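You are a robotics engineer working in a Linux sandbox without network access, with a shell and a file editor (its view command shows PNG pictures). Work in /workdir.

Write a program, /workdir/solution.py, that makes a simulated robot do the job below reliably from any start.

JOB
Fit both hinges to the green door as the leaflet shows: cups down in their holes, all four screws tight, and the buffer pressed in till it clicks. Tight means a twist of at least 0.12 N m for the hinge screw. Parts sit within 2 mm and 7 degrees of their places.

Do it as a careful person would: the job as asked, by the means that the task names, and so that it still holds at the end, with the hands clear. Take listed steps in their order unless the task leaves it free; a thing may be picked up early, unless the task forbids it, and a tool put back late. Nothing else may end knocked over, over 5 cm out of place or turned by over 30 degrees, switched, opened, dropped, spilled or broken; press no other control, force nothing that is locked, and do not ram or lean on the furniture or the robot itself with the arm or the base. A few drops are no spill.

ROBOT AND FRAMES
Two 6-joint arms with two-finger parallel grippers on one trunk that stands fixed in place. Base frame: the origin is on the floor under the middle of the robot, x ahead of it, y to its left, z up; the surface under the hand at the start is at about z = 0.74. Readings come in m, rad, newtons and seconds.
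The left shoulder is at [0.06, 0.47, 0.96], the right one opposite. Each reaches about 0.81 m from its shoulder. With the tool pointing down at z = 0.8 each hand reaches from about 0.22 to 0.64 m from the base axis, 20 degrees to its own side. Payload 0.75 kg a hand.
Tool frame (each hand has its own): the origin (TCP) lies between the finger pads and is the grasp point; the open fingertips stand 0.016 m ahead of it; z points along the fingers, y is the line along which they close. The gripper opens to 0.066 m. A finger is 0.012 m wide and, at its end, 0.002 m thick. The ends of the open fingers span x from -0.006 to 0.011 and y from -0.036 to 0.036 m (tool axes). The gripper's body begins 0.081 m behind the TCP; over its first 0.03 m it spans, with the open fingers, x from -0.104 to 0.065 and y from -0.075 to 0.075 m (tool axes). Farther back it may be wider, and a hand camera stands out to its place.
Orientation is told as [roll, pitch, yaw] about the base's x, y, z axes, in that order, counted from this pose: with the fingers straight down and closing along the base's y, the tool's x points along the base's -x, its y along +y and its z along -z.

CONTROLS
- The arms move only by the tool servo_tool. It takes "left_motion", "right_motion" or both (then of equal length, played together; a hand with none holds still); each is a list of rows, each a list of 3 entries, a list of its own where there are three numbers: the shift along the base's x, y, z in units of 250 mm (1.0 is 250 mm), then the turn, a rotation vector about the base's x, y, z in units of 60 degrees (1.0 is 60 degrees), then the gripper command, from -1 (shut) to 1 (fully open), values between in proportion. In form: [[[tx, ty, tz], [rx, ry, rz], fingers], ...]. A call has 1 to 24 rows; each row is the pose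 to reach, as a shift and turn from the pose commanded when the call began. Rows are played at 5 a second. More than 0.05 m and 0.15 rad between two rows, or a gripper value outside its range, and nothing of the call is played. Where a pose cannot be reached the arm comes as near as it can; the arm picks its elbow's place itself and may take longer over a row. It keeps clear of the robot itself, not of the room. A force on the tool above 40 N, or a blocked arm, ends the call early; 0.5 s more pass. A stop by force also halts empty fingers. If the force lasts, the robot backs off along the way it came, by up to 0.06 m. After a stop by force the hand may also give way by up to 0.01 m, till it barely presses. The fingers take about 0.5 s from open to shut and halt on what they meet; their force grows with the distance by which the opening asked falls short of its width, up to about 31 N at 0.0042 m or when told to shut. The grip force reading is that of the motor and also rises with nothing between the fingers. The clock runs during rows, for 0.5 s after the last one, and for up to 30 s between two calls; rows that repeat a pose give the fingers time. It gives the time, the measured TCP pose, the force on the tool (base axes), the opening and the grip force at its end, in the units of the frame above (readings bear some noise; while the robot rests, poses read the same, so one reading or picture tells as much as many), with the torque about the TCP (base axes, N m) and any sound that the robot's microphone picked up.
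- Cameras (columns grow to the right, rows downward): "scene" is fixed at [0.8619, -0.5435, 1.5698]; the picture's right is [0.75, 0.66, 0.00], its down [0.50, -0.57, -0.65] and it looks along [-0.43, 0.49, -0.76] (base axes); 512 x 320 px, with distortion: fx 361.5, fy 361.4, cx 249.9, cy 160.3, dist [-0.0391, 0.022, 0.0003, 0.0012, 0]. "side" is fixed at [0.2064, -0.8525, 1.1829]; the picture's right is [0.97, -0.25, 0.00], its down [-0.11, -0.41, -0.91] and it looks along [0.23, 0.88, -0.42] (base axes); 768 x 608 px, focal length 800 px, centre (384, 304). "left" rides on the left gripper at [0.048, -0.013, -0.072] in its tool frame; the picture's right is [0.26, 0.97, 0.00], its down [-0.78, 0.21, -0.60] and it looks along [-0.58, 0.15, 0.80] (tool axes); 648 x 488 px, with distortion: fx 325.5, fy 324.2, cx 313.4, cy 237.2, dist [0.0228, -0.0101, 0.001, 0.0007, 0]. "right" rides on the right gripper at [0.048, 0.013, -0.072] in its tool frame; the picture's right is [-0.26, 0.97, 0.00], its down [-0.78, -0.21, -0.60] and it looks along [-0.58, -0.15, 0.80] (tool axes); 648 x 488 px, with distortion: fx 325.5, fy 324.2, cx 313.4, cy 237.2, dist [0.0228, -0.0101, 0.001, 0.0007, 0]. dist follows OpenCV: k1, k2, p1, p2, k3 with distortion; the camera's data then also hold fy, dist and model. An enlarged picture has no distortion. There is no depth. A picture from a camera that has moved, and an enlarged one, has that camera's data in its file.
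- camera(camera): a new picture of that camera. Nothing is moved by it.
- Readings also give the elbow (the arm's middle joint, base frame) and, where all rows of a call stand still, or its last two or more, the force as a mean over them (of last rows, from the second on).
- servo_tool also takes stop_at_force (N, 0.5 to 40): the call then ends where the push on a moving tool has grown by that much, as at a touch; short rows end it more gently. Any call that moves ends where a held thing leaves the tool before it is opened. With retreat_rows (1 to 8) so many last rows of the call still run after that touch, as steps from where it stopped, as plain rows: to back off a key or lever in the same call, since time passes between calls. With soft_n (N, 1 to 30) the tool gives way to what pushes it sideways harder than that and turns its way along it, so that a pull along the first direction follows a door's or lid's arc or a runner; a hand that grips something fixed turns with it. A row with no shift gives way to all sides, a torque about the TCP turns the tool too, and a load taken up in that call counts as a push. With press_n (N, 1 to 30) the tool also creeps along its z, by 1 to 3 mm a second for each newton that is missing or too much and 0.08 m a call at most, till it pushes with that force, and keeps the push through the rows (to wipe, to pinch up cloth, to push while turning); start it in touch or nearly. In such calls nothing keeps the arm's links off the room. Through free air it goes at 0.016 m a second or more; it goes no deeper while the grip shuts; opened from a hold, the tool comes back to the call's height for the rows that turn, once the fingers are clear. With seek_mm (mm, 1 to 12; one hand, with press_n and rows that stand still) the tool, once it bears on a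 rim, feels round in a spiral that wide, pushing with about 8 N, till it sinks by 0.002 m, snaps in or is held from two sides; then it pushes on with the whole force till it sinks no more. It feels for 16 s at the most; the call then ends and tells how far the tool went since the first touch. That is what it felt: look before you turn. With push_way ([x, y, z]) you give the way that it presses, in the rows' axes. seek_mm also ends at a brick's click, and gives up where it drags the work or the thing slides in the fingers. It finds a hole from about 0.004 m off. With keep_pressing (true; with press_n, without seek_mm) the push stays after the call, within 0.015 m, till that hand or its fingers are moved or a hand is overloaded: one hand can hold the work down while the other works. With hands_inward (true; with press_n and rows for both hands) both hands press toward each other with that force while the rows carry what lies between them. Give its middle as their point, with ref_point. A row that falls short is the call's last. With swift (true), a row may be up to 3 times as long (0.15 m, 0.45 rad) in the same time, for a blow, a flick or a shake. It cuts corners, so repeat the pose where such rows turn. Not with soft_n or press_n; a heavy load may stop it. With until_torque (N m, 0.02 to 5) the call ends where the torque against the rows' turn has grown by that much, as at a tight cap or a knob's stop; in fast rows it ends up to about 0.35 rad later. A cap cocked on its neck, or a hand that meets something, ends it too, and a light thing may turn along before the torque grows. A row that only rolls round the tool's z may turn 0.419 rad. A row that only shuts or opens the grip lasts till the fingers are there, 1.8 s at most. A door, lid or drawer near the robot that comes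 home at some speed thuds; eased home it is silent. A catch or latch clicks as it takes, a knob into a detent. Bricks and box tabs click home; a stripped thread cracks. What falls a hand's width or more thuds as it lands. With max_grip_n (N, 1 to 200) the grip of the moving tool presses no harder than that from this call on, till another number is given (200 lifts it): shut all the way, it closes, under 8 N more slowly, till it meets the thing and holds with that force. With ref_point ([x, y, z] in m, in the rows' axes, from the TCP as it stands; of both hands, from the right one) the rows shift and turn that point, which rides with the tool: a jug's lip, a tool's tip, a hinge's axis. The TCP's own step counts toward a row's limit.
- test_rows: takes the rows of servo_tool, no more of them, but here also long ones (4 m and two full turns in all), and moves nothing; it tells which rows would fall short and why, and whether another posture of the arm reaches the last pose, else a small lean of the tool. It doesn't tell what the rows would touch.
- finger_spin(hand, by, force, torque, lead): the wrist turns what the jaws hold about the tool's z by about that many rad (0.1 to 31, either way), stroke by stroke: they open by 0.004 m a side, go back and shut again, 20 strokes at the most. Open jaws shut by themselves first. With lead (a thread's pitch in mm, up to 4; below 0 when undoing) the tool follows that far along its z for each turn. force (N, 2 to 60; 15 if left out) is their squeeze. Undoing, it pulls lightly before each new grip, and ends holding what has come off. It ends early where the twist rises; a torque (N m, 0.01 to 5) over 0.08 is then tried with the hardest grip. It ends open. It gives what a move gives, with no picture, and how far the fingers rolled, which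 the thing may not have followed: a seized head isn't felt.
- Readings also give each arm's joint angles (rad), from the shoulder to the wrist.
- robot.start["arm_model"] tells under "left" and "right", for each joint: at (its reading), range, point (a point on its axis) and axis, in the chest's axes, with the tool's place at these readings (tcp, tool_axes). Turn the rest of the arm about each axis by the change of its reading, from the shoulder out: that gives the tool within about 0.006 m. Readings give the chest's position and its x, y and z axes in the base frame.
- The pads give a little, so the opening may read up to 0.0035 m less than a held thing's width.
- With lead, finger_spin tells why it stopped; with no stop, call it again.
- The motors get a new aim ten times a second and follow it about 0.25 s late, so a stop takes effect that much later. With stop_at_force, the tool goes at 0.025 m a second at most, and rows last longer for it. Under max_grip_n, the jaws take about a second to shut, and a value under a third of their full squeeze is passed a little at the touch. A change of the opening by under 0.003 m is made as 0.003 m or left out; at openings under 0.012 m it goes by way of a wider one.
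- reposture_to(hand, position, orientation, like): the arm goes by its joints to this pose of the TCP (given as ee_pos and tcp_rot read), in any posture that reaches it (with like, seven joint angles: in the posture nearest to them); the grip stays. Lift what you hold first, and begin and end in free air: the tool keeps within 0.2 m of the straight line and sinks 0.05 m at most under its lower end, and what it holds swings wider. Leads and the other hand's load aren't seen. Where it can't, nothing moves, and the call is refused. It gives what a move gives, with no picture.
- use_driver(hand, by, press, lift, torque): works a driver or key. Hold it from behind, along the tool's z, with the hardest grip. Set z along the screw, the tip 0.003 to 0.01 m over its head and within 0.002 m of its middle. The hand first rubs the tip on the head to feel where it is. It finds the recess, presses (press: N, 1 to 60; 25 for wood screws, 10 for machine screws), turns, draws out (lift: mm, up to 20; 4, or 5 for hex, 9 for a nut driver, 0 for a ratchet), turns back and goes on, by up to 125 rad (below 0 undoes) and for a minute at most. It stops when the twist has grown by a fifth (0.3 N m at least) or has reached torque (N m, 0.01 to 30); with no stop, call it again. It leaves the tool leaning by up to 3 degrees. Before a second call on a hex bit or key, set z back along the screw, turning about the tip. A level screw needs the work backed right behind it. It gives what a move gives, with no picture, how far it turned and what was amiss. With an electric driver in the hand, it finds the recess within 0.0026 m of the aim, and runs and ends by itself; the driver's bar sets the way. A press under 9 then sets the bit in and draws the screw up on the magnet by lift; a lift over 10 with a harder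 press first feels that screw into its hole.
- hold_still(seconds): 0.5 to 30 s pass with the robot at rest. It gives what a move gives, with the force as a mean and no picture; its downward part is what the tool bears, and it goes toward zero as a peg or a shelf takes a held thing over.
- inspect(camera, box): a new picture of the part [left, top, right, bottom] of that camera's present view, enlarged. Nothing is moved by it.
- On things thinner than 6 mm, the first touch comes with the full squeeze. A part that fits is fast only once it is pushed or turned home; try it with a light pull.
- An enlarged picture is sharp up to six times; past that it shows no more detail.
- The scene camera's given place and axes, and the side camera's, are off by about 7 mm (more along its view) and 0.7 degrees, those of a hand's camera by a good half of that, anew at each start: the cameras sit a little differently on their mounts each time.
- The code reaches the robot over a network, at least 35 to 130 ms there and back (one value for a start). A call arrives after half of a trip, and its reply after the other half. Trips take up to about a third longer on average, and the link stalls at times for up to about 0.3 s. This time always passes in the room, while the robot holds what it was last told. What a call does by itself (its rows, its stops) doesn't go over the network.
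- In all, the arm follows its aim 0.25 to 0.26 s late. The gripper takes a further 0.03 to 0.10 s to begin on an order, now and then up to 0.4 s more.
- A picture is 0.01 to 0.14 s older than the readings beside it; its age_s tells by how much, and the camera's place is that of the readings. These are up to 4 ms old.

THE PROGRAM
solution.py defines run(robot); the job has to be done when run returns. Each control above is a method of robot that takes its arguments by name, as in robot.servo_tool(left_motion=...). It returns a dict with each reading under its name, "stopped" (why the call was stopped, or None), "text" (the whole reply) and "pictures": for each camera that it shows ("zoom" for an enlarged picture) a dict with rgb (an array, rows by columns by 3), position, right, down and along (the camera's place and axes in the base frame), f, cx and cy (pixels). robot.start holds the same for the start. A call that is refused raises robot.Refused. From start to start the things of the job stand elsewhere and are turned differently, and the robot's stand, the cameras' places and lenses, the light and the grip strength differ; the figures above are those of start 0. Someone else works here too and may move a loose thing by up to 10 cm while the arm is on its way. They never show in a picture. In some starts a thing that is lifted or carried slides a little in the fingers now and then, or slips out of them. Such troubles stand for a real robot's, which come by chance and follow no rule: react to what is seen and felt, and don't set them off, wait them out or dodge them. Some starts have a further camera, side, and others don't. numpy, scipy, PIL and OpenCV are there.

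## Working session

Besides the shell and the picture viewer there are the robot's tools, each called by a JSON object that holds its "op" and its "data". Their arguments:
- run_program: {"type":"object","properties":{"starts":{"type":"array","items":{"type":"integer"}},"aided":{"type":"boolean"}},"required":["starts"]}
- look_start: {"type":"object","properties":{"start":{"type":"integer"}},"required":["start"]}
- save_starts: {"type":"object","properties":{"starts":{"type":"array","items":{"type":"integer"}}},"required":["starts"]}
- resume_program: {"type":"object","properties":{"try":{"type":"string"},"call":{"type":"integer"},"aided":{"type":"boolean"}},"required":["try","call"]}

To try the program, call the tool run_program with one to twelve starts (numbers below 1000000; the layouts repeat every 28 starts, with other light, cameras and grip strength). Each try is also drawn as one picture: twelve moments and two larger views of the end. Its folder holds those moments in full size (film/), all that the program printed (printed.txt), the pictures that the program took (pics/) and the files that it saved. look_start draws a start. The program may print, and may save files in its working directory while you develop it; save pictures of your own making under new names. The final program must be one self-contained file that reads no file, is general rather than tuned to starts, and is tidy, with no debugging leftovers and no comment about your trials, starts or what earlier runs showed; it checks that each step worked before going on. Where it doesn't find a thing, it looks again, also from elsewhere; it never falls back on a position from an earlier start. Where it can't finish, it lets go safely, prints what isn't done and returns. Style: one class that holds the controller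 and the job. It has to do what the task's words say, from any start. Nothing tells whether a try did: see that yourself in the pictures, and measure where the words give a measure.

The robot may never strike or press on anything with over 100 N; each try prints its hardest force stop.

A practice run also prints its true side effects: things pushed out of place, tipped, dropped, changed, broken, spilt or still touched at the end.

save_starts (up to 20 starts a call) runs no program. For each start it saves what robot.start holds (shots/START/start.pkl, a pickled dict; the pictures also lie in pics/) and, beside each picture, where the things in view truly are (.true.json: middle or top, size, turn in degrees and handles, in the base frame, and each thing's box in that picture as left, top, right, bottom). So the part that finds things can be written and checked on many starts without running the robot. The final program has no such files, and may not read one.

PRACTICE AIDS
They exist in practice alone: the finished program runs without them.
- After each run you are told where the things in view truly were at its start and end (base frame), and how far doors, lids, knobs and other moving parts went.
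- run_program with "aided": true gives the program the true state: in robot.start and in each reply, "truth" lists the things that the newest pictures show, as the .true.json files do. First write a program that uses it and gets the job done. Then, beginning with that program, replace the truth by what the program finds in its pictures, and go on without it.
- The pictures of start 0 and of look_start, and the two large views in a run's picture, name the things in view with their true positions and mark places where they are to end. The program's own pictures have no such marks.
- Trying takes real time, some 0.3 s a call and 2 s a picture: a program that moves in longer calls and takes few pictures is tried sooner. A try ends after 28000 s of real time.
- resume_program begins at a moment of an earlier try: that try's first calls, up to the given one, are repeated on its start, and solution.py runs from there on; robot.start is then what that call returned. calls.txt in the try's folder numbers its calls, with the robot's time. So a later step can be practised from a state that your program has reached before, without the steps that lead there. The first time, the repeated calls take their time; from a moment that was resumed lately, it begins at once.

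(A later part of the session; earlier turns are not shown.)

```bash
cd /workdir && cat src/d_motion.py src/f_handle.py
```

```text
# ----------------------------------------------------------------------------------- the job

class Fitter:
    """Drives the two arms and does the job.  A step that fails raises RuntimeError."""

    def __init__(self, robot):
        self.robot, self.readings = robot, dict(robot.start)
        self.rng = np.random.default_rng(0)
        self.table = self.door = self.driver = self.block = self.unseen = None
        self.things, self.drawn = [], np.zeros(3)
        self.surveyed, self.heard, self.failures = False, set(), Counter()
        self.arms = [Record(name=name, side=side, bias=np.zeros(6), mount=np.eye(4), trim=np.zeros(6), sense=0, zero=np.zeros(6),
                            opening=OPEN, held=None, grip=None, stroke=None, parked=False, jolted=False, views=[], tint=None,
                            lens=robot.start["pictures"][name]) for name, side in SIDES.items()]
        for arm in self.arms:                             # a camera may sit farther along its view than usual
            usual, given = self.read_pose(arm) @ CAMERA[arm.name], camera_pose(arm.lens)
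            arm.camera = CAMERA[arm.name] @ shift(0, 0, (given - usual)[2, 3] / min(given[2, 2], -0.5))
            arm.command = forward(arm.side, self.motor_aim(arm, self.joints(arm)))

    # ---- readings

    def call(self, control, **arguments):
        try:
            reply = getattr(self.robot, control)(**arguments)
        except self.robot.Refused as refusal:
            raise RuntimeError(f"{control} was refused: {refusal}") from refusal
        self.readings.update(reply)
        self.heard |= {sound for sound in ("click", "snap") if sound in reply["text"].partition("heard:")[2]}
        return reply

    def read_pose(self, arm):
        """The tool's pose by the motors; the small constant error of this reading is learnt from the camera's finer one."""
        attitude = Rotation.from_euler("xyz", self.readings[arm.name + "_tcp_rot"]).as_rotvec()
        return shift(self.readings[arm.name + "_ee_pos"] + arm.zero[:3]) @ turn(arm.zero[3:]) @ turn(attitude) @ DOWN

    def joints(self, arm):
        """True joint angles; the pose reading refines the coarser angle readings."""
        joints = np.delete(self.readings[arm.name + "_joint angles"], 2)
        weights = np.repeat([1e4, 2e3], 3)
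        jac = jacobian(arm.side, joints) * weights[:, None]
        error = offset(forward(arm.side, joints), self.read_pose(arm)) * weights
        return joints + np.linalg.solve(jac.T @ jac + np.eye(6) / 0.002 ** 2, jac.T @ error) + arm.bias

    def tool(self, arm):
        return forward(arm.side, self.joints(arm))

    def width(self, arm):
        return self.readings[arm.name + "_width"]

    # ---- moving

    def weight(self, arm, joints):
        return gravity(arm.side, joints, arm.held.kind.mass if arm.held else 0)

    def friction(self, arm, joints):
        """By how much each joint stays behind its aim."""
        return MM * (np.array([5, 2, 2.5, 3, 3, 4]) + [0, 1.6, 1.6, 0, 0, 0] * abs(self.weight(arm, joints)))

    def motor_aim(self, arm, joints):
        """What to ask of the soft joints so that they come to rest at these true angles."""
        return joints - arm.bias - GIVE * self.weight(arm, joints) + arm.trim

    def last_aim(self, arm):
        return nearest(arm.side, arm.command, self.joints(arm) - arm.bias)

    def play(self, arm, aims):
        """Send motor aims, one a row, with rows put in where a step would be too long; returns whether all ran."""
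        last, poses = self.last_aim(arm), []
        for aim in aims:
            for count in range(2, 99):
                part = forward(arm.side, np.linspace(last, aim, count))
                if all(norm(step[:3]) < 0.04 and norm(step[3:]) < 0.12 for step in map(offset, part, part[1:])):
                    break
            poses.extend(part[1:])
            last = aim
        return all(self.servo(arm, poses[first:first + 24]) for first in range(0, len(poses), 24))

    def servo(self, arm, poses, **options):
        """Command some poses and watch over the load; returns whether the arm could take them all."""
        steps = [offset(arm.command, pose) for pose in poses]
        rows = [[(s[:3] / 0.25).tolist(), (s[3:] / (60 * DEG)).tolist(), 2 * arm.opening / OPEN - 1] for s in steps]
        reply = self.call("servo_tool", **{arm.name + "_motion": rows}, **options)
        stopped, short = reply["stopped"], "out of reach" in reply["text"]
        arm.command, arm.jolted = poses[-1], arm.jolted or short or bool(stopped)
        if stopped:
            arm.command = self.read_pose(arm)
        elif short:
            arm.command = forward(arm.side, self.motor_aim(arm, self.joints(arm)))
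        if arm.held and (self.width(arm) < 0.4 * arm.grip.width or "left the tool" in (stopped or "")):
            thing, arm.held = arm.held, None
            pose = self.tool(arm) @ arm.grip.hold
            thing.pose, thing.lost = shift(0, 0, -self.gap(thing.kind, pose)) @ pose, True
            raise RuntimeError(f"the {thing.kind.name} left the fingers")
        if stopped:
            raise RuntimeError(f"the {arm.name} arm was stopped: {stopped}")
        return not short

    def fingers(self, arm, opening, force=FIRMLY):
        if opening != arm.opening:
            arm.opening = opening
            self.servo(arm, [arm.command] * 4, max_grip_n=force)

    def ease_grip(self, arm):
        """Hold a small thing only lightly from now on, lest it shoot off if it is squeezed out."""
        self.servo(arm, [arm.command], max_grip_n=LIGHTLY)

    def follow(self, arm, path):
        arm.parked = False
        return self.play(arm, [self.motor_aim(arm, joints) for joints in [*path, path[-1]]])

    def line(self, arm, goal, step=0.015):
        """Move the tool in a straight line."""
        path, start = [self.joints(arm)], self.tool(arm)
        way = offset(start, goal)
        count = int(max(norm(way[:3]) / step, norm(way[3:]) / 0.06)) + 1
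        for part in np.arange(1, count + 1) / count:
            pose = shift(start[:3, 3] + way[:3] * part) @ turn(way[3:] * part) @ shift(-start[:3, 3]) @ start
            path.append(nearest(arm.side, pose, path[-1]))
        if abs(np.diff(path, axis=0)).max() > 0.5 or path[-1][2] < ELBOW_SET + 0.1 or not self.follow(arm, path[1:]):
            raise RuntimeError(f"a straight move is out of the {arm.name} arm's reach")

    def obstacles(self, *but):
        things = [thing for thing in [self.door, self.unseen, *self.things] if thing
                  and not any(thing is other for other in (*but, *(arm.held for arm in self.arms)))]
        return [(thing.pose @ pose, half) for thing in things for pose, half in thing.kind.boxes]

    def balls(self, arm):
        if not arm.held:
            return hand_balls(arm.opening)
        load = carry(arm.grip.hold, arm.held.kind.hull)
        return np.vstack([hand_balls(arm.grip.width), np.c_[load, np.zeros(len(load))]])

    def travel(self, arm, goal, opening=OPEN):
        """Go to a posture by a free path, with the other arm out of the way; empty fingers end so far open."""
        for other in self.arms:
            if other is not arm and goal is not PARKED:
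                self.park(other)
        if not arm.held and opening < arm.opening:
            self.fingers(arm, opening)
        balls, boxes, arm.trim, arm.sense = self.balls(arm), self.obstacles(), np.zeros(6), 0

        def room(joints):
            return clearance(arm.side, joints, balls, boxes)

        for _ in range(4):
            corners = route(self.joints(arm), goal, room, self.rng)
            if corners is None:
                raise RuntimeError(f"the {arm.name} arm finds no free way")
            self.follow(arm, paced(arm.side, corners, balls, room))
            arrived = abs(self.joints(arm) - goal).max() < 0.15
            if arm.jolted:
                self.take_aim(arm, goal if arrived else self.joints(arm))
            if arrived:
                return self.fingers(arm, arm.opening if arm.held else opening)
        raise RuntimeError(f"the {arm.name} arm does not reach its posture")

    def take_aim(self, arm, joints):
        """Command the posture that the arm has outright, so that its commanded pose is known again."""
        aim = self.motor_aim(arm, joints)
        pose = forward(arm.side, aim)
        with suppress(RuntimeError):
            reply = self.call("reposture_to", hand=arm.name, position=pose[:3, 3].tolist(), like=np.insert(aim, 2, 0).tolist(),
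                              orientation=Rotation.from_matrix((pose @ DOWN)[:3, :3]).as_euler("xyz").tolist())
            arm.jolted = bool(reply["stopped"])
            arm.command = self.read_pose(arm) if arm.jolted else pose

    def park(self, arm):
        if not arm.parked:
            self.travel(arm, PARKED)
            arm.parked = True

    def dab(self, arm, goal, point, way=-UP, deep=0.0, gain=0.6):
        """Draw straight back a little and come at a pose afresh, then aim deeper if told to.

        Every joint arrives from the same side each time, so that its friction repeats, and
        the arm's trim learns from the miss.  Returns by how much the tool's point missed.
        """
        joints = nearest(arm.side, goal, self.joints(arm))
        weights = np.repeat([1, 0.05], 3)
        jac = jacobian(arm.side, joints, point) * weights[:, None]
        cure = np.linalg.solve(jac.T @ jac + 0.012 ** 2 * np.eye(6), jac.T) * weights
        ahead = cure[:, :3] @ way
        arm.sense = np.where(ahead + 0.2 * arm.sense > -0.15, 1, -1)
        lag = arm.sense * self.friction(arm, joints)
        aim = self.motor_aim(arm, joints) + lag
        clear = self.last_aim(arm) - 0.008 * ahead - 2 * lag * (abs(ahead) > 0.15)
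        back = aim - 0.005 * ahead - 2 * lag - 0.003 * arm.sense
        depths = np.r_[-0.004, -0.002, np.linspace(0, deep, 1 + int(np.ceil(deep / 0.003)))]
        self.play(arm, [clear, clear, back, back] + [aim + ahead * depth for depth in depths])
        arm.stroke = aim + ahead * deep, ahead
        error = offset(self.tool(arm), goal, point)
        miss = -error[:3]
        if deep:
            error[:3] -= way * (error[:3] @ way)
        arm.trim = arm.trim + gain * cure @ error
        return miss

    def press_on(self, arm, depth):
        """Go on from the end of the last dab, every joint in the sense that it had."""
        aim, ahead = arm.stroke
        self.play(arm, [aim + ahead * depth * part for part in (0.5, 1, 1)])

    def settle(self, arm, goal, point, way=-UP, tries=3):
        """Learn the arm's trim for a pose in free air; returns whether the arm gets there."""
        for gain in (1, 0.7, 0.5, 0.4)[:tries]:
            miss = norm(self.dab(arm, goal, point, way, gain=gain))
            if miss < 0.8 * MM:
                break
        return miss < 5 * MM

    def arrive(self, arm, goal, point, way, deep):
        """Dab at a pose until the point lands close to it; returns False if something is in the way."""
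        blocked = 0
        for tried in range(6):
            miss = self.dab(arm, goal, point, way, deep)
            blocked = (blocked + 1) * (miss @ way < -4.5 * MM)
            if blocked > 1 or not blocked and norm(miss - (deep > 0) * way * (miss @ way)) < (1.2 + tried / 4) * MM:
                break
        return not blocked

    def push(self, arm, goal, point, force, rows=3):
        """Hold a pose while the joints' give presses the point down with about this force."""
        joints = nearest(arm.side, goal, self.joints(arm))
        aim = self.motor_aim(arm, joints) - GIVE * jacobian(arm.side, joints, point)[2] * force
        last = self.last_aim(arm)
        self.play(arm, [*np.linspace(last, aim, int(abs(aim - last).max() / 0.015) + 2)[1:]] + [aim] * rows)

    def bear_down(self, arm, goal, point, force, rows=3):
        """Push straight down in line with a pose, from the height that the point has; returns how far it sank."""
        before = carry(self.tool(arm), point)[2]
        self.push(arm, shift(0, 0, before - carry(goal, point)[2]) @ goal, point, force, rows)
        return before - carry(self.tool(arm), point)[2]

    def shove(self, arm, goal):
        """Move the tool to a pose that is a few mm away, without drawing back first."""
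        joints = self.joints(arm)
        step = nearest(arm.side, goal, joints) - joints
        aim = self.motor_aim(arm, joints + step)
        self.play(arm, [aim] + [aim + np.clip(step / 0.002, -1, 1) * self.friction(arm, joints)] * 3)

    def plough(self, arm, goal, point, way, force):
        """Move the tool's point along a way, pressing down and aiming ever farther ahead while it is held back."""
        along, lead = way / norm(way), 0 * UP
        self.push(arm, goal, point, force, rows=1)
        for _ in range(int(norm(way) / 0.008) + 12):
            rest = way - offset(goal, self.tool(arm), point)[:3]
            if rest @ along < 0.002:
                break
            lead = lead + along * min(rest @ along, 0.008) + np.clip((rest - along * (rest @ along)) / 2, -0.003, 0.003)
            lead[2] = max(lead[2], -0.008)
            self.push(arm, shift(lead) @ goal, point, force, rows=1)
        self.push(arm, shift(-0.004 * along) @ self.tool(arm), point, 0)

    def rise(self, arm, height):
        self.line(arm, shift(0, 0, height) @ self.tool(arm))

    def postures(self, arm, tools, balls, boxes, room=(0.003, 0.014)):
        """Best posture and its cost for each run of tool poses (last axis but two) in a stack."""
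        joints, cost = inverse(arm.side, tools)
        cost = cost.mean(-1) / 2 + cost[..., 0] / 2
        cost[abs(joints - joints[..., :1, :]).max((-1, -2)) > 0.7] = np.inf
        usable = np.isfinite(cost)
        if usable.any():
            space = np.hstack([clearance(arm.side, part, balls, boxes).min(-1)
                               for part in np.array_split(joints[usable], usable.sum() // 500 + 1)])
            cost[usable] += shortfall(space, room[1], room[0])
        cost += 0.06 * abs(joints[..., 0, :] - self.joints(arm)).sum(-1) + 0.08 * abs(joints[..., 0, 3])
        return np.where((cost[0] <= cost[1])[..., None, None], *joints), cost.min(0)

    # ---- choosing grips

    def grip_costs(self, thing, poses, lift, boxes, least=0.003, part=slice(None)):
        """Postures and costs, by arm, pose and grip, for taking or leaving a thing at some poses."""
        kind = thing.kind
        tools = runs(kind, poses[:, None] @ np.array([grip.tool for grip in kind.grips]), lift)
        joints, cost = np.zeros((2, *tools.shape[:3], 6)), np.zeros((2, *tools.shape[:2]))
        for opening in {grip.opening for grip in kind.grips}:
            group = np.array([grip.opening == opening for grip in kind.grips])
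            for a, arm in enumerate(self.arms):
                joints[a][:, group], cost[a][:, group] = self.postures(
                    arm, tools[:, group], hand_balls(opening)[part], boxes, (least, 0.014))
< truncated lines 282-298 >
...ng.kind, self.obstacles(thing)
        own = np.array([grip.cost for grip in kind.grips])
        direct = self.grip_costs(thing, np.array(targets), lift, boxes)[1].min(1)
        direct[:, [not grip.fine for grip in kind.grips]] = np.inf
        places, risk = self.free_places(thing)
        tall = [(pose, half) for pose, half in boxes if pose[2, 3] > TABLE + BOARD + 0.02]
        cost = self.grip_costs(thing, places, kind.lift, tall, part=slice(-11, None, 2))[1]
        balls = hand_balls(kind.grips[0].opening)
        for k, grip in enumerate(kind.grips):
            heights = (places @ grip.tool)[:, 2] @ np.c_[balls[:, :3], np.ones(len(balls))].T - balls[:, 3]
            cost[:, :, k] += shortfall(heights.min(1) + 0.004 - TABLE - BOARD, 0.014, 0.003)
        from_grip = direct
        for _ in range(3):
            from_place = (cost + own + from_grip[:, None]).min((0, 2)) + risk + REGRIP
            from_grip = np.minimum(direct, (cost + from_place[:, None]).min(1))
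        return places, from_place, from_grip + own

    def choose_grip(self, thing, from_grip):
        """The arm, the grip, the tool's pose and the drawn-back posture with which to take a thing.

        Grips like those that have been tried cost more.  Where there is no other way, the fingers may graze something.
        """
        poses, extra = stances(thing)
        tools = poses[:, None] @ np.array([grip.tool for grip in thing.kind.grips])
        extra = extra[:, None] + sum(1.5 * np.exp(-((tools - tool)[..., :3, :] ** 2 @ [2.5, 2.5, 2.5, 400]).sum(2)) for tool in thing.tried)
        for least in (0.003, 0.0, -0.003)[:1 + thing.misses]:
            joints, cost = self.grip_costs(thing, poses, self.lift(thing), self.obstacles(thing), least)
            cost = cost + from_grip[:, None] + extra
            a, p, g = np.unravel_index(cost.argmin(), cost.shape)
            if np.isfinite(cost[a, p, g]):
                return self.arms[a], thing.kind.grips[g], tools[p, g], joints[a, p, g, 1]
        thing.lost, thing.stranded, thing.misses = True, thing.misses > 1, thing.misses + 1
        raise RuntimeError(f"no grip brings the {thing.kind.name} to its place")

    def choose_pose(self, arm, poses, lift, extra=0.0):
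        """Cost, pose and lifted posture of the best of some poses for the held thing."""
        tools = runs(arm.held.kind, np.array(poses) @ inv(arm.grip.hold), lift)
        joints, cost = self.postures(arm, tools, hand_balls(arm.grip.opening), self.obstacles())
        best = np.argmin(cost + extra)
        return (cost + extra)[best], poses[best], joints[best, 2]

    def lift(self, thing):
        """How far a thing has to rise to come free."""
        return DRAW if thing.kind is DRIVER and thing.pose[2, 2] > 0.9 else thing.kind.lift

    # ---- taking and leaving things

    def in_block(self, thing):
        return thing is self.driver and thing.pose[2, 2] > 0.9 and norm((thing.pose - self.block.pose)[:2, 3]) < 0.03

    def holder(self, thing):
        return next((arm for arm in self.arms if arm.held is thing), None)

    def take(self, thing, from_grip):
        """Grip a thing and lift it; nothing is taken if the last look shows it elsewhere."""
        kind = thing.kind
        arm, grip, planned, joints = self.choose_grip(thing, from_grip)
        self.travel(arm, joints, grip.opening)
        if not self.look_at(arm, thing):
            thing.misses += 1
            return
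        goal = min(stances(thing)[0] @ grip.tool, key=lambda tool: norm(offset(tool, planned)[3:]))
        if norm(offset(goal, planned, grip.point) * np.repeat([1, 0.05], 3)) > 0.012:
            return
        way = goal[:3, 2] if kind.size > 0.05 else -UP
        short = shift(-way * (0.012 if kind.size < 0.05 else 0.02)) @ goal
        self.line(arm, short)
        thing.tried.append(goal)
        if self.settle(arm, short, grip.point, way, 2) and self.arrive(arm, goal, grip.point, way, 0.002 * (kind.size < 0.05)):
            self.fingers(arm, 0, LIGHTLY if kind.round and not grip.fine else FIRMLY)
        thinnest = 0.002 if kind is SCREW and not grip.fine else 0.65 * grip.span - 0.0015
        missed = arm.opening or not thinnest < self.width(arm) < 1.35 * grip.span + 0.0015
        askew = kind is DRIVER and self.width(arm) > grip.span + 0.0003 * (1 + thing.misses)
        if missed or askew:
            thing.misses += 1
            self.fingers(arm, grip.opening)
            self.line(arm, shift(0, 0, 0.01) @ goal @ shift(0, 0, -kind.back))
            if not missed:                                # a handle caught by its corners has turned part of the way
                thing.tried.pop()
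                self.look_at(arm, thing)
            return
        slip = untwist(shift(-grip.point) @ inv(self.tool(arm)) @ goal @ shift(grip.point)) * [0, 1, 0, 1, 0, 1]
        arm.grip = Record(**vars(grip), width=self.width(arm), first_score=0,
                          hold=shift(grip.point) @ twist(slip) @ shift(-grip.point) @ inv(grip.tool))
        arm.held, thing.seat, thing.fast, thing.pushed, thing.stranded = thing, None, False, False, False
        if self.in_block(thing):
            self.draw_out(arm)
        else:
            self.rise(arm, self.lift(thing))
        self.check_hold(arm)

    def draw_out(self, arm):
        """Draw the held driver out of its block in short steps, lest a lagging joint cock it in the hole."""
        start, mouth, height, stuck = self.tool(arm), shift(carry(self.block.pose, MOUTH)), 0, 0
        with suppress(RuntimeError):
            for _ in range(20):
                lean = turn(2 * DEG * bool(stuck) * carry(rz(2.2 * stuck), [1, 0, 0]))
                self.shove(arm, mouth @ lean @ inv(mouth) @ shift(0, 0, height + 0.012) @ start)
                gain = self.tool(arm)[2, 3] - start[2, 3] - height
                height, stuck = height + gain, stuck + (gain < 0.004)
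                if height > MOUTH[2]:
                    return self.rise(arm, DRAW - height)
        if arm.held:
            self.let_go(arm)
        self.driver.lost = True
        raise RuntimeError("the driver sticks in its block")

    def check_hold(self, arm, picture=None):
        """See how the held thing sits in the fingers; returns whether that could be seen.

        In a picture of its own, a thing that fits much worse than at first is sought where it may have slid.
        """
        kind, grip, search_wide = shaded(arm.held.kind), arm.grip, picture is None
        picture = picture or self.picture(arm, carry(self.tool(arm) @ grip.hold, kind.middle), 1.3 * kind.size + 0.015)
        if kind.round:
            picture = Record(**{**vars(picture), "blinds": [], "cache": {}})
        pose, about = picture.tool @ grip.hold, picture.tool @ shift(grip.point)
        doubt = [0.1, 0.1, 0.1, 0.002, 0.0007, 0.001] if kind.round else [0.02, 0.05, 0.02, 0.002, 0.0005, 0.002]
        if kind.round and not search_wide:                # at its hole it is only pushed along its axis, or pivots
            about, doubt = pose @ shift(carry(inv(grip.hold), grip.point)), [0.1, 0.1, 0.1, 0.0002, 0.0005, 0.002]
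        windows = np.array([4, 3, 2, 1.3, 0.8, 0.6]) * kind.reach
        fit = track(picture, kind, pose, doubt, windows, about)
        if fit.score < max(0.7 * grip.first_score, 0.5):
            guesses = [about @ shift(carry(ry(angle), [0.003 * kind.reach, 0, 0])) @ inv(about) @ pose for angle in circle(6)]
            guesses += [about @ ry(pivot * DEG) @ inv(about) @ pose for pivot in both_ways(12, 24, 36) if kind.round]
            fit = max([fit] + [track(picture, kind, guess, doubt, windows, about) for guess in guesses], key=lambda fit: fit.score)
        if search_wide and fit.score < 0.7 * grip.first_score:
            down = about[:3, 1] * about[2, 1] - UP
            guesses = [shift(down * far) @ about @ ry(pivot * DEG) @ inv(about) @ pose
                       for far in np.linspace(-0.1, 0.45, 15) * kind.size for pivot in both_ways(0, 15, 30)[1:]]
            slid = max((track(picture, kind, guess, doubt, windows, about) for guess in guesses
                        if min(box_distance(about[:3, 3], guess @ at, half) for at, half in kind.boxes) < 0.005),
                       key=lambda fit: fit.score, default=fit)
            if slid.score > max(0.8 * grip.first_score, fit.score + 0.15):
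                fit = slid
        arm.held.score = fit.score
        grip.first_score = grip.first_score or max(fit.score, 0.35)
        if fit.score > max(0.55 * grip.first_score, 0.3):
            grip.hold = inv(picture.tool) @ fit.pose
            slid = carry(grip.hold @ grip.tool, grip.point) - grip.point
            if kind is SCREW and grip.fine and slid @ [0.88, 0, 0.47] < -0.0023:     # its head is near the pads' edge
                grip.fine = False
                self.ease_grip(arm)
            return True
        grip.fine = grip.fine and not search_wide
        return False

    def let_go(self, arm):
        """Ease the arm, open the fingers and draw the hand back."""
        thing = arm.held
        self.push(arm, self.tool(arm), arm.grip.point, 0, rows=1)
        tool = self.tool(arm)
        thing.pose, arm.held = tool @ arm.grip.hold, None
        self.fingers(arm, arm.grip.opening)
        self.line(arm, shift(0, 0, 0.004) @ tool @ shift(0, 0, -thing.kind.back))

    def look_at(self, arm, thing):
        """See where a thing is that should be before the open hand; returns whether it was there."""
        middle = carry(thing.pose, thing.kind.middle)
        picture = self.picture(arm, middle, 1.3 * thing.kind.size + 0.02)
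        if self.refine(picture, thing):
            return True
        thing.seat = None
        self.rise(arm, 0.03)
        self.find_again(thing)
        return False

    def set_down(self, arm, places, extra=0.0):
        """Lay the held thing down at the best of some places, let it go and see how it has come to rest.

        A small thing that has twisted in the fingers is let go as it hangs, and left to tip over.
        """
        thing = arm.held
        if thing.kind.round:
            self.ease_grip(arm)
        for _ in range(3):
            choices = [(shift(0, 0, drop) @ places, extra) for drop in (0, 0.006, 0.014)]
            if thing.kind.round:
                poses, risk = self.free_places(thing, DOWN @ ry(-35 * DEG) @ arm.grip.hold)
                choices[2:2] = [(shift(0, 0, drop) @ poses, risk) for drop in (0, 0.006)]
            for poses, risk in choices:
                cost, pose, joints = self.choose_pose(arm, poses, thing.kind.lift, risk)
                if np.isfinite(cost):
                    break
            else:
                raise RuntimeError(f"there is no room to lay the {thing.kind.name} down")
            if self.carry_to(arm, joints):
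                break
        goal, point = pose @ inv(arm.grip.hold), carry(arm.grip.hold, thing.kind.middle)
        self.line(arm, shift(0, 0, 0.008) @ goal)
        self.settle(arm, shift(0, 0, 0.008) @ goal, point, tries=1)
        self.dab(arm, goal, point, deep=0.003)
        self.let_go(arm)
        self.look_at(arm, thing)

    def set_aside(self, arm):
        """Lay the held thing down on the door wherever that is easy; failing that, the driver goes into its block."""
        places, risk = self.free_places(arm.held)
        side = sum(np.sign(thing.pose[1, 3]) for thing in self.things if thing.stranded)     # leave the way to it free
        try:
            self.set_down(arm, places, risk + 15 * side * places[:, 1, 3])
        except RuntimeError:
            if arm.held is not self.driver:
                raise
            self.stow_driver()

    def carry_to(self, arm, joints):
        """Carry the held thing to a posture; returns whether it still sits in the fingers much as it did."""
        before = arm.grip.hold
        self.travel(arm, joints)
        self.check_hold(arm)
        change = offset(before, arm.grip.hold)
        return norm(change[:3]) < 0.006 and norm(change[3:]) < 8 * DEG

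    def bring(self, thing, targets, lift):
        """Carry a thing to just over one of some poses, laying it down and taking it anew as needed."""
        for _ in range(12):
            arm = self.holder(thing)
            if not arm:
                self.prepare(thing)
                self.take(thing, self.prospects(thing, targets(), lift)[2])
                continue
            cost, pose, joints = self.choose_pose(arm, targets(), lift, 0 if arm.grip.fine else np.inf)
            if cost > REGRIP:
                places, from_place, _ = self.prospects(thing, targets(), lift)
                detour = self.choose_pose(arm, places, thing.kind.lift, from_place)[0]
                if detour <= cost:
                    self.set_down(arm, places, from_place if np.isfinite(detour) else 0)
                    continue
            if self.carry_to(arm, joints):
                thing.tried = []
                return arm, pose
        raise RuntimeError(f"the {thing.kind.name} does not come into a grip that serves")

    def prepare(self, thing):
        """Empty the hands, and find a thing that has gone astray."""
        for arm in self.arms:
            if arm.held:
                self.set_aside(arm)
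        if thing.lost:
            self.find_again(thing)

    def sight_door(self, arm, place, radius):
        """With a thing in hand, look at a place on the door, stepping aside if the hand hides it."""
        here = self.tool(arm)
        steps = np.array([[0, 0, 0]] + [carry(rz(angle), [far, 0, up]) for far in (0.03, 0.06, 0.09, 0.12)
                                        for up in (0, 0.02) for angle in circle(12)])
        tools = np.array([[shift(step) @ here, here] for step in steps])
        joints, cost = self.postures(arm, tools, self.balls(arm), self.obstacles())
        screens = finger_solids(np.eye(4), arm.grip.width) + solids(arm.held.kind, arm.grip.hold)
        camera, ring = arm.mount @ arm.camera, place + lathe((radius / MM, 0), sides=8)
        for i, tool in enumerate(tools[:, 0]):
            points = carry(inv(tool), ring)
            x, y, z = carry(inv(camera), points).T
            cost[i] += 10 * norm(steps[i]) + 4 * np.mean(hidden(points, camera[:3, 3], screens) | (abs(x) > 0.85 * z) | (abs(y) > 0.65 * z))
        if cost.argmin():
            self.travel(arm, joints[cost.argmin(), 0])
        picture = self.picture(arm, place, 0.05 + 3 * radius)
        if not (self.fit_door(picture, place) or self.fit_door(picture, place, 2.5)):
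            self.door.lost = True
            for thing in self.things:                     # or else a loose hinge there has been knocked out
                if thing.kind is HINGE and thing.seat is not None and norm(thing.pose[:3, 3] - place) < 0.04:
                    thing.lost = not any(screw and screw.fast for screw in self.screws_in(thing.seat))
            raise RuntimeError("the door is not where it was")
```

```bash
cd /workdir && head -c 29000 src/g_job.py
```

```text
    # ---- the door

    def plan_touch(self, place, way=0 * UP, hook=False):
        """The best way for shut fingertips to come down on a place and go on from there; as a hook, they trail."""
        options = [option for option in touches() if not hook or option.tool[:3, 2] @ way < -0.35 * norm(way)]
        tools = np.array([[shift(place + step) @ option.tool for step in (0 * UP, 0.035 * UP, way)] for option in options])
        boxes = self.obstacles(self.door, *(thing for thing in self.things if thing.kind is BUFFER and thing.seat is not None))
        joints, cost = map(np.array, zip(*(self.postures(arm, tools, hand_balls(0), boxes) for arm in self.arms)))
        cost += [option.cost for option in options]
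        a, k = np.unravel_index(cost.argmin(), cost.shape)
        return Record(cost=cost[a, k], arm=self.arms[a], goal=tools[k, 0], point=options[k].point, above=joints[a, k, 1])

    def touch(self, place, way=0 * UP, hook=False):
        """Bring shut fingertips over a place; returns the arm, its pose at the place and the tool's point."""
        plan = self.plan_touch(place, way, hook)
        if not np.isfinite(plan.cost):
            raise RuntimeError("no fingertip reaches the place to be pressed")
        self.travel(plan.arm, plan.above, 0)
        return plan.arm, plan.goal, plan.point

    def in_the_way(self, way):
        """The things on the table that the door would come up against if it were shifted so."""
        pose, half = DOOR.boxes[0]
        return [thing for thing in self.things if not self.on_door(carry(thing.pose, thing.kind.middle))
                for gaps in [[box_distance(carry(thing.pose, thing.kind.points[::5]), shift(way * part) @ self.door.pose @ pose, half)
                              for part in (0, 0.5, 1)]]
                if np.any((np.minimum(*gaps[1:]) < 0.008) & (np.minimum(*gaps[1:]) < gaps[0] - 0.002))]

    def choose_push(self, misfit):
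        """Where and by how much to push the door first, so that one or two pushes leave the least misfit."""
        pushes = [(push, self.door.pose[:3, :3] @ push.way) for push in PUSHES if not self.part_in(shift(push.at))]
        pushes = [(push, way) for push, way in pushes if misfit(0.01 * way) < misfit(0 * way) + 0.003
                  and np.isfinite(self.plan_touch(carry(self.door.pose, push.at), 0.02 * way, push.hook).cost)]
        lengths = np.arange(0, 0.086, 0.005)
        firsts = [(push, a * way) for push, way in pushes for a in lengths[2:] if misfit(a * way) < misfit(0 * way) - 0.003]
        plans = [(8 * misfit(first + b * way) + norm(first) + b + 0.01 * (b > 0) + 0.04 * (push.hook or other.hook), push, first)
                 for push, first in firsts for other, way in pushes for b in lengths if b <= norm(first)]
        if not plans:
            raise RuntimeError("no fingertip reaches a place to push the door")
        return min(sorted(plans, key=lambda plan: plan[0])[:60], key=lambda plan: plan[0] + sum(
            0.004 if thing.kind in (SCREW, BUFFER) else 0.04 for thing in self.in_the_way(plan[2])))[1:]

    def slide_door(self, misfit):
        """Push the door, in a hole or at an edge, to where some misfit of its shift is gone."""
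        self.prepare(self.door)
        push, way = self.choose_push(misfit)
        for thing in self.in_the_way(way):
            if thing.kind in (HINGE, SCREW, BUFFER):
                self.clear_away(thing)
        start, place = self.door.pose[:3, 3].copy(), carry(self.door.pose, push.at)
        stroke = way * (1 + (0.004 if push.hook else 0.012) / norm(way))
        arm, goal, point = self.touch(place, stroke, push.hook)
        self.line(arm, shift(0, 0, 0.018) @ goal)
        self.settle(arm, shift(0, 0, 0.018) @ goal, point, tries=2)
        if push.hook and self.fit_door(self.picture(arm, place, 0.09), place):
            goal = shift(carry(self.door.pose, push.at) - place) @ goal
        self.door.lost = True
        if self.dab(arm, goal, point, gain=0)[2] < 0.005 or push.hook:
            self.plough(arm, goal, point, stroke, 8 * push.hook)
            self.move_door(shift(way) @ self.door.pose)
        self.rise(arm, 0.04)
        self.find_door()
        self.drawn += self.door.pose[:3, 3] - start
        if norm(self.door.pose[:3, 3] - start) < 0.3 * norm(way):
            raise RuntimeError("the door does not slide")

    def clear_away(self, thing):
        """Take a small part from where it is and lay it on a free place of the door."""
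        for _ in range(6):
            self.prepare(thing)
            self.take(thing, np.array([[grip.cost for grip in thing.kind.grips]] * 2))
            if self.holder(thing):
                return self.set_aside(self.holder(thing))
        raise RuntimeError(f"a {thing.kind.name} stays in the way")

    def draw_door_near(self):
        self.slide_door(lambda way: max(overreach(shift(way) @ self.door.pose), 0)
                        + 0.4 * max(abs(self.drawn + way)[1] - 0.025, 0))

    def reachable(self, thing, far, removed, gripped, least):
        """Whether a grip, or a gripped hinge, gets at a thing with the door drawn so much nearer and some parts gone."""
        here = self.door.pose
        self.move_door(shift(-far, 0, 0) @ here)
        poses = stances(thing)[0] if gripped is thing else behind(thing)
        cost = self.grip_costs(gripped, poses, self.lift(gripped), self.obstacles(thing, *removed), least)[1]
        self.move_door(here)
        return np.isfinite(cost).any()

    def make_room(self, thing):
        """Get at a part by the door's far edge: draw the door nearer, take a hinge out, or even hoe with that hinge."""
        spare = self.drawn[0] + OVERHANG
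        draws = [0] + [min(far, spare) for far in (0.045, 0.09) if far < spare + 0.03]
        groups = [[*filter(None, [] if hinge.seat is None else self.screws_in(hinge.seat)), hinge]
                  for hinge in self.things if hinge.kind is HINGE and hinge is not thing]
        groups = [parts for parts in groups if not any(part.fast for part in parts)]
        remedies = [(far, [], thing) for far in draws[1:]] + [(far, parts, thing) for far in draws for parts in groups]
        if thing.kind.round and not self.on_door(carry(thing.pose, thing.kind.middle)):
            remedies += [(draws[-1], parts, parts[-1]) for parts in sorted(groups, key=len)]
        far, parts, gripped = next((remedy for least in (0.003, -0.003) for remedy in remedies
                                    if self.reachable(thing, *remedy, least)), (0, [], thing))
        if far:
            self.slide_door(lambda way: max(draws[1] + way[0], 0))
        elif parts:
            for part in parts:
                self.hoe(thing, part) if part is gripped else self.clear_away(part)
            self.clear_away(thing)
        thing.stranded = far > 0 and not self.reachable(thing, 0, [], thing, 0.003)

    def hoe(self, thing, hinge):
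        """Draw a small part over the table toward the arm, with the edge of a hinge's flange."""
        self.prepare(thing)
        arm, pose = self.bring(hinge, lambda: behind(thing), HINGE.lift)
        goal, point = pose @ inv(arm.grip.hold), carry(arm.grip.hold, BLADE)
        ways = np.outer(np.arange(0, 0.1, 0.01), pose[:3, 2] * LEVEL / norm(pose[:2, 2]))
        tools = np.array([[shift(way + 0.008 * UP) @ goal] for way in ways])
        free = np.isfinite(self.postures(arm, tools, self.balls(arm), self.obstacles(thing))[1]).cumprod().sum()
        if free < 5:
            raise RuntimeError(f"there is no room to draw the {thing.kind.name} nearer")
        self.settle(arm, shift(0, 0, 0.016) @ goal, point, tries=2)
        thing.lost = True
        self.dab(arm, goal, point, deep=0.004)
        self.plough(arm, self.tool(arm), point, ways[free - 2], 1)
        thing.pose = shift(ways[free - 3]) @ thing.pose
        self.rise(arm, HINGE.lift)

    def push_door_back(self):
        before = norm(self.drawn)
        self.slide_door(lambda way: max(norm(self.drawn + way) - 0.025, 0))
        if norm(self.drawn) > before - 0.003:
            raise RuntimeError("the door does not go back")

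    # ---- hinges

    def seated(self, hinge, cup, chance=0):
        """Look at a hinge from above; returns whether its cup is down in the hole, and notes how far it is turned."""
        place = carry(self.door.pose, cup[:3, 3])
        arm = self.look_from_above(place + 0.01 * UP, (20, 10, 30, 40, 50), chance=chance, but=hinge)
        picture = self.picture(arm, place + 0.015 * UP, 0.13)
        fit = track(picture, HINGE, self.door.pose @ cup, [0.03, 0.03, 0.06, 0.003, 0.003, 0.003], (5, 4, 3, 2, 1, 0.6),
                    others=[(DOOR, self.door.pose @ shift(0, 0, -0.002))])
        hinge.seat = None
        self.door.lost = not self.fit_door(picture, place, 1.0, [(HINGE, fit.pose), (RIM, fit.pose)])
        error = untwist(inv(self.door.pose @ cup) @ fit.pose)
        hinge.score, hinge.error = fit.score, error
        hinge.lost = fit.score < HINGE.least or norm(error[:2]) > 0.04 or norm(error[3:5]) > 0.006 or abs(error[5]) > 0.003
        if hinge.lost or self.door.lost:
            return False
        self.move_door(shift(*(fit.pose - self.door.pose @ cup)[:2, 3], 0) @ self.door.pose)
        hinge.seat = cup @ rz(error[2])
        hinge.pose = self.door.pose @ hinge.seat
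        return True

    def hinge_fits(self, cup):
        """Whether a hinge is in a hole, with a screw in it or else still square enough to take one."""
        hinge = self.part_in(cup)
        return hinge and (abs(heading(hinge.seat)) < 3 * DEG or any(self.screws_in(cup)))

    def screws_in(self, cup):
        return [self.part_in(shift(cup[:3, 3] + eye)) for eye in EYES]

    def fit_hinge(self, cup):
        """Put a hinge's cup down into its hole, the arm toward the door's edge."""
        hinge = self.part_in(cup) or self.next_part(HINGE, cup)
        arm, pose = self.bring(hinge, lambda: [self.door.pose @ cup], HINGE.lift)
        self.sight_door(arm, pose[:3, 3], CUP_RADIUS)
        if not self.feel_for_cup(arm, cup):
            self.rise(arm, HINGE.lift)
            self.set_aside(arm)
            raise RuntimeError("the cup does not find its hole")
        self.let_go(arm)
        if not self.seated(hinge, cup) or abs(heading(hinge.seat)) > 1.6 * DEG:
            hinge.seat = None
            raise RuntimeError("the hinge does not sit right")

    def feel_for_cup(self, arm, cup):
        """Dab the held hinge at a hole and press it down once it sinks in; returns whether it did."""
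        first, aligned, depths = arm.grip.hold, None, []

        def goal(aside):
            return shift(aside) @ self.door.pose @ cup @ inv(arm.grip.hold), carry(arm.grip.hold, -CUP_DEPTH * UP)

        self.line(arm, goal(HINGE.lift * UP)[0])
        for aside in search(0.0025, 0.005):
            self.check_hold(arm)
            if angle_between(first, arm.grip.hold) > 20 * DEG or not arm.grip.fine:
                break
            if aligned is None or angle_between(aligned, arm.grip.hold) > 4 * DEG:
                self.line(arm, goal((CUP_DEPTH + 0.01) * UP)[0])
                self.settle(arm, *goal((CUP_DEPTH + 0.005) * UP))
                aligned, has_sunk = arm.grip.hold, False
            tool, point = goal(aside + CUP_DEPTH * UP)
            depths.append(self.dab(arm, tool, point, deep=0.007)[2])
            if depths[-1] < max(depths[:-1], default=0) - 0.0008:      # the cup's chamfer may have caught
                self.press_on(arm, 0.008)
            miss = offset(tool, self.tool(arm), point)[:3]
            if miss[2] < -0.005:
                self.push(arm, *goal((aside + miss) * LEVEL), 8)
                if has_sunk or self.hangs_level(arm):
                    return True
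                has_sunk = True                           # it may only have given way in the fingers
                self.line(arm, goal((aside + miss) * LEVEL + (CUP_DEPTH + 0.005) * UP)[0])
        return False

    def hangs_level(self, arm):
        """Whether the held hinge is seen where it should be in the fingers, and level."""
        seen = self.check_hold(arm, self.picture(arm, carry(self.tool(arm) @ arm.grip.hold, HINGE.middle), 0.15))
        return seen and (self.tool(arm) @ arm.grip.hold)[2, 2] > np.cos(7 * DEG)

    # ---- screws and buffer

    def close_up(self, arm, hole):
        """A picture of a hole and of all the flange that lies on it."""
        cup = min((cup[:3, 3] for cup in CUPS + [BUFFER_HOLE]), key=lambda middle: norm(middle - hole[:3, 3]))
        return self.picture(arm, carry(self.door.pose, 0.3 * hole[:3, 3] + 0.7 * cup) + 0.008 * UP, 0.075)

    def tip_over(self, arm, hole, level=None):
        """Where the held thing's tip is from a hole, by one picture of both; None if the tip is not seen.

        A slanting view cannot tell near from high, so either the door's level is given or the tip rests on the door.
        """
        picture = self.close_up(arm, hole)
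        seen = self.check_hold(arm, picture)
        tip, sight = (picture.tool @ arm.grip.hold)[:3, 3], (self.door.pose @ hole - picture.pose)[:3, 3]
        level = np.clip(tip[2], TABLE + BOARD - 0.004, TABLE + BOARD + 0.004) if level is None else level
        self.move_door(shift(sight * (level - self.door.pose[2, 3]) / sight[2]) @ self.door.pose)
        place = carry(self.door.pose, hole[:3, 3])
        if arm.held.kind is BUFFER:                       # close by, it hides its hole
            found = self.fit_hole(picture, [(BUFFER, picture.tool @ arm.grip.hold)]) or norm(tip - place) < 0.012
        else:
            found = any(self.fit_door(picture, place, loose, level=level) for loose in (0.5, 2.0))
        self.door.lost = not found
        return tip - carry(self.door.pose, hole[:3, 3]) if seen else None

    def eye_over(self, hole):
        """Where the hinge's eye is from the pilot hole under it; zero for a hole without one."""
        eyes = [carry(thing.pose, eye) - carry(self.door.pose, hole[:3, 3])
                for thing in self.things if thing.kind is HINGE and thing.seat is not None for eye in EYES]
        return next((eye * LEVEL for eye in eyes if norm(eye) < 0.015), 0 * UP)

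    def stand(self, kind, hole):
        """Stand a screw or the buffer upright in the mouth of its hole."""
        thing = self.next_part(kind, hole)
        if not (thing.lost or self.holder(thing)) and norm((thing.pose - self.door.pose @ hole)[:2, 3]) < 0.012:
            thing.seat = hole                             # it was found so near that it may stand there after all
            self.look_again(thing)
            if thing.seat is not None:
                return
        arm, pose = self.bring(thing, lambda: rolled(self.door.pose @ hole), kind.lift)
        seat = inv(self.door.pose) @ pose
        self.sight_door(arm, pose[:3, 3], 0.012)
        try:
            entered = self.feel_for_mouth(arm, hole, seat)
        finally:
            if not arm.held:
                thing.seat = hole
        if not entered:
            self.rise(arm, kind.lift)
            self.set_aside(arm)
            raise RuntimeError(f"the {kind.name} does not find its hole")
        self.let_go(arm)
        thing.seat = hole
        thing.lost = not self.stands(arm, thing)

    def feel_for_mouth(self, arm, hole, seat):
        """Dab the held thing's tip at a hole; returns whether it is seen to have entered."""
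        def goal(aside):
            return shift(aside) @ self.door.pose @ seat @ inv(arm.grip.hold), arm.grip.hold[:3, 3]

        kind, bare = arm.held.kind, -0.019 * np.sign(hole[0, 3]) * self.door.pose[:3, 0]
        self.line(arm, goal(bare + 0.012 * UP)[0])
        self.settle(arm, *goal(bare + 0.006 * UP), tries=2)
        self.dab(arm, *goal(bare), deep=0.003)
        self.tip_over(arm, hole)
        level, aligned, caught, unseen_tips = self.door.pose[2, 3], None, UP, 0
        for aside in search(0.001, 0.002):
            pivoted = 0 if aligned is None else angle_between(aligned, arm.grip.hold)
            if aligned is None or 5 * DEG < pivoted < 20 * DEG:
                self.settle(arm, *goal(0.005 * UP), tries=2)
                self.tip_over(arm, hole, level)
                aligned = arm.grip.hold
            if self.door.lost:
                raise RuntimeError("the hole is not where it was")
            eye = self.eye_over(hole)
            if pivoted > 20 * DEG or unseen_tips > 2 or not arm.grip.fine or norm(eye) > 0.0026:
                break
            self.dab(arm, *goal(0.6 * eye + aside), deep=kind.sink)
            for pressed in (False, True):
                tip, eye = self.tip_over(arm, hole, level), self.eye_over(hole)
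                if tip is None or self.door.lost or tip[2] < kind.mouth[0]:
                    unseen_tips += 1
                    break
                inside = tip[2] < kind.mouth[1]
                leeway = 0.003 if norm(tip - caught) < 0.0007 else 0.0013 + 2.5 * max(-tip[2], 0)
                if inside and norm(eye) < 0.0022 and norm(tip[:2]) < leeway:
                    return True
                caught = tip if inside else UP            # a tip that the next dab leaves in the same place is held there
                if inside or pressed or not arm.grip.fine or norm((tip - eye)[:2]) > 0.0013:
                    break
                self.press_on(arm, tip[2] + kind.sink)
        return False

    def stands(self, arm, thing):
        """See whether a screw or the buffer is upright in its hole, and take note of its pose."""
        kind, place = thing.kind, (self.door.pose @ thing.seat)[:3, 3]
        picture = self.close_up(arm, thing.seat)
        self.fit_door(picture, place)
        mouth = self.door.pose @ thing.seat
        others = [(DOOR, self.door.pose)] + [(other.kind, other.pose) for other in self.things if other.kind is HINGE]
        sunk = thing.pushed or kind is BUFFER
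        guesses = [mouth @ shift(0, 0, depth) for depth in ((0, -0.004, -0.008, -0.011) if sunk else (0,))]
        if kind is BUFFER:                                # it hides its hole, so it is the door's best mark there
            guesses = sweep(picture, shaded(kind), guesses[2:3], 0.008) + guesses
        for guess in guesses:
            fit = track(picture, shaded(kind), guess, [0.08, 0.08, 0.001, 0.0008, 0.0008, 0.002 if sunk else 0.0007], (2.5, 1.5, 1, 0.6), guess, others)
            thing.score, thing.error = fit.score, untwist(inv(mouth) @ fit.pose)
            aside = (fit.pose - mouth)[:3, 3] * LEVEL
            if fit.score > kind.least and fit.pose[2, 2] > 0.96 and norm(aside) < (0.008 if kind is BUFFER else 0.0025):
                self.move_door(shift(aside) @ self.door.pose)
                thing.pose, thing.lost = fit.pose, False
                return True
        return False

    def look_again(self, thing):
        """Find out whether a part is still in its hole, and how it sits there."""
        self.prepare(self.door)
        hole = shift(thing.seat[:3, 3])
        for chance in (0, 2):
            if chance:
                self.find_door()
            if thing.kind is HINGE:
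                if self.seated(thing, hole, chance):
                    return
            else:
                place = (self.door.pose @ hole)[:3, 3] + 0.008 * UP
                if self.stands(self.look_from_above(place, (50, 40, 60), chance=chance, but=thing), thing):
                    return
        thing.seat = None

    def aim_bit(self, arm, screw):
        """See the driver's bit and the screw's head in one picture."""
        picture = self.picture(arm, carry(screw.pose, RECESS), 0.06)
        driver = picture.tool @ arm.grip.hold
        fit = track(picture, BIT, driver, [0.006, 0.008, 0.005, 0.0005, 0.0003, 0.0005], (2, 1.3, 0.8, 0.5),
                    picture.tool @ shift(arm.grip.point))
        self.driver.score = fit.score
        if fit.score > 0.4:
            arm.grip.hold = inv(picture.tool) @ fit.pose
        fit = max((track(picture, SCREW, pose, [0.04, 0.04, 0.001, 0.003, 0.003, 0.0003], (2.5, 1.5, 1, 0.6),
                         shift(carry(pose, RECESS)), [(DRIVER, picture.tool @ arm.grip.hold)])
                   for pose in [screw.pose] + sweep(picture, SCREW, [screw.pose], 0.012)), key=lambda fit: fit.score)
        screw.score = fit.score
        if fit.score < 0.4:
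            return False
        self.move_door(shift(*(fit.pose - screw.pose)[:2, 3], 0) @ self.door.pose)
        screw.pose = fit.pose
        return True

    def drive(self, hole):
        """Run a standing screw in with the electric driver until it is tight."""
        screw = self.part_in(hole)
        arm, pose = self.bring(self.driver, lambda: rolled(shift(carry(screw.pose, RECESS) - 0.006 * UP)), DRAW)

        def goal(height):
            return shift(carry(screw.pose, RECESS) + height * UP) @ rz(heading(pose)) @ inv(arm.grip.hold), arm.grip.hold[:3, 3]

        self.line(arm, goal(0.025)[0])
        for height in (0.018, 0.009):
            self.settle(arm, *goal(height), tries=2)
            if not self.aim_bit(arm, screw) and height > 0.01:     # the driver itself may hide the head
                self.rise(arm, DRAW - height)
                self.sight_door(arm, screw.pose[:3, 3], 0.012)
                if not self.stands(arm, screw):
                    screw.lost = True
                    raise RuntimeError("the screw is not seen under the bit")
                self.line(arm, goal(DRAW)[0])
                self.line(arm, goal(0.02)[0])
        for tried in range(8):
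            miss = self.dab(arm, *goal(0), deep=0.003)
            if miss[2] < 0.0013 + 0.0004 * tried and norm(miss[:2]) < 0.002:
                break
            if tried % 2:
                self.settle(arm, *goal(0.009), tries=1)
                screw.lost = not self.aim_bit(arm, screw)
            if screw.lost or tried == 7:
                raise RuntimeError("the bit does not find the screw's recess")
        screw.pushed = True
        bottom, still = (self.door.pose @ hole)[2, 3] + TIGHT + RECESS[2], 0
        self.heard.discard("click")
        for force in np.minimum(np.arange(14, 70, 4), 30):
            still = (still + 1) * (self.bear_down(arm, *goal(0), force) < 0.0004)
            slid = norm(offset(goal(0)[0], self.tool(arm), arm.grip.hold[:3, 3])[:2]) > 0.009
            if "click" in self.heard or slid or force == 30 and still >= 3:
                break
        left = carry(self.tool(arm), arm.grip.hold[:3, 3])[2] - bottom
        screw.pose = self.door.pose @ hole @ shift(0, 0, TIGHT + max(left, 0))
        screw.fast = "click" in self.heard and left < 0.002
        screw.lost = not screw.fast
        self.bear_down(arm, *goal(0), 0)
        self.free_bit(arm)
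        if not screw.fast:
            raise RuntimeError("the screw has not gone down")

    def free_bit(self, arm):
        """Draw the bit out of a screw's head, too gently to lift the door; it is eased to and fro where it binds."""
        here, point = self.tool(arm), arm.grip.hold[:3, 3]
        tip, aside = carry(here, point), 0 * UP
        for tried, angle in enumerate((1.5, 3, 0, 4.5, -1.5, 6, -3) * 2):
            self.push(arm, shift(tip + aside) @ rz(angle * DEG) @ shift(-tip) @ here, point, -22 if tried else -20)
            moved = carry(self.tool(arm), point) - tip
            if moved[2] > 0.0125:
                return self.rise(arm, DRAW - moved[2])
            aside = np.clip(aside - 0.7 * moved * LEVEL, -0.008, 0.008)
        raise RuntimeError("the bit sticks in the screw")

    def press_buffer(self):
        """Press the standing buffer home with the shut fingertips."""
        buffer = self.part_in(BUFFER_HOLE)
        self.prepare(buffer)
        arm, goal, point = self.touch(carry(buffer.pose, BUFFER_TOP))
        self.settle(arm, shift(0, 0, 0.006) @ goal, point)
        self.dab(arm, goal, point, deep=0.002)
        with suppress(RuntimeError):                      # the hardest push may end in a stop by force
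            for force in range(12, 73, 5):
                if "snap" not in self.heard:
                    self.bear_down(arm, goal, point, force)
        buffer.left = carry(self.tool(arm), point)[2] - self.door.pose[2, 3] - HOME - BUFFER_TOP[2]
        self.bear_down(arm, goal, point, 0)
        self.rise(arm, 0.03)
        buffer.fast = "snap" in self.heard
        buffer.lost = not buffer.fast
        if not buffer.fast:
            raise RuntimeError("the buffer has not clicked in")

    # ---- the driver's block

    def stow_driver(self):
        """Put the driver back into its block."""
        arm, pose = self.bring(self.driver, lambda: rolled(self.block.pose, both_ways(0, 6, 12, 18)), DRAW)
        mouth, seat = carry(self.block.pose, MOUTH), inv(self.block.pose) @ pose
        picture = self.picture(arm, mouth, 0.12)
        fit = track(picture, BLOCK_ALONE, self.block.pose, [1e-4, 1e-4, 0.03, 0.004, 0.004, 0.0006], (8, 5, 3, 1.5, 0.8),
                    shift(mouth), [(DRIVER, picture.tool @ arm.grip.hold)])
        self.block.score = fit.score
        if fit.count > 15:
            self.block.pose = fit.pose
        goal, point = self.block.pose @ seat @ inv(arm.grip.hold), arm.grip.hold[:3, 3]
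        self.settle(arm, shift(MOUTH + 0.007 * UP) @ goal, point, tries=2)
        for aside in search(0.003, 0.006):
            miss = self.dab(arm, shift(aside + MOUTH) @ goal, point, deep=0.008)
            if miss[2] < -0.005:
                break
        else:
            self.rise(arm, 0.02)
            raise RuntimeError("the bit does not find the hole in the block")
        with suppress(RuntimeError):                      # where the shaft binds, it slides down once it is let go
            self.line(arm, shift(aside + 0.004 * UP) @ goal, 0.008)
            self.push(arm, shift(aside) @ goal, point, 4)
        if arm.held:
            self.let_go(arm)
        self.driver.pose = shift(self.block.pose[:3, 3]) @ rz(heading(pose))
        self.look_at(arm, self.driver)
        if not self.stowed():
            raise RuntimeError("the driver does not stand in its block")

    def stowed(self):
        return self.in_block(self.driver) and not (self.driver.lost or self.holder(self.driver))

    # ---- the whole job

    def next_part(self, kind, seat):
        """The loose part of a kind that is to go to a seat: the one in hand, or else the nearest easy one."""
        place = (self.door.pose @ seat)[:3, 3]
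        return min((thing for thing in self.things if thing.kind is kind and thing.seat is None),
                   key=lambda thing: norm(thing.pose[:3, 3] - place) + 0.1 * thing.misses - 9 * bool(self.holder(thing)))

    def part_in(self, seat):
        return next((thing for thing in self.things if thing.seat is not None and norm((thing.seat - seat)[:2, 3]) < 0.005), None)

    def pending(self):
        """What is still to be done, in order: each a description, a method and its arguments."""
        if not self.surveyed:
            return [("find the parts and the tools", self.survey)]
        looks = [("find the door", self.find_door)] * self.door.lost
        looks += [(f"see whether a {thing.kind.name} is in its hole", self.look_again, thing)
                  for thing in self.things if thing.lost and thing.seat is not None]
        work = [(f"fit hinge {i + 1}", self.fit_hinge, cup) for i, cup in enumerate(CUPS) if not self.hinge_fits(cup)]
        screws = [self.part_in(pilot) for pilot in PILOTS]
        steps = [(f"set screw {i + 1}", self.stand, SCREW, PILOTS[i]) for i in (2, 0, 3, 1) if not screws[i]]
        steps += [(f"tighten screw {i + 1}", self.drive, PILOTS[i]) for i in range(4) if screws[i] and not screws[i].fast]
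        work += sorted(steps, key=lambda step: self.failures[step[0]] >= TRIES / 2)
        if work and overreach(self.door.pose) > (0.025 if self.part_in(CUPS[0]) else 0.011):
            work.insert(0, ("draw the door within reach", self.draw_door_near))
        for thing in self.things:
            x, y, _ = carry(inv(self.door.pose), thing.pose[:3, 3])
            if work and thing.stranded and x > 0.05 and abs(y) < 0.25:
                work.insert(0, (f"get at a {thing.kind.name} by the door's far edge", self.make_room, thing))
        if not self.stowed():
            work.append(("put the driver back", self.stow_driver))
        if norm(self.drawn) > 0.04:
            work.append(("shift the door back", self.push_door_back))
        buffer = self.part_in(BUFFER_HOLE)
        if not buffer:
            work.append(("set the buffer", self.stand, BUFFER, BUFFER_HOLE))
        if not (buffer and buffer.fast):
            work.append(("press the buffer in", self.press_buffer))
        return looks + work

    def attempt(self, method, *arguments):
        """Try a step and return whether it worked; if not, say why and get the hands clear."""
        try:
            method(*arguments)
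            return True
        except Runtim
```

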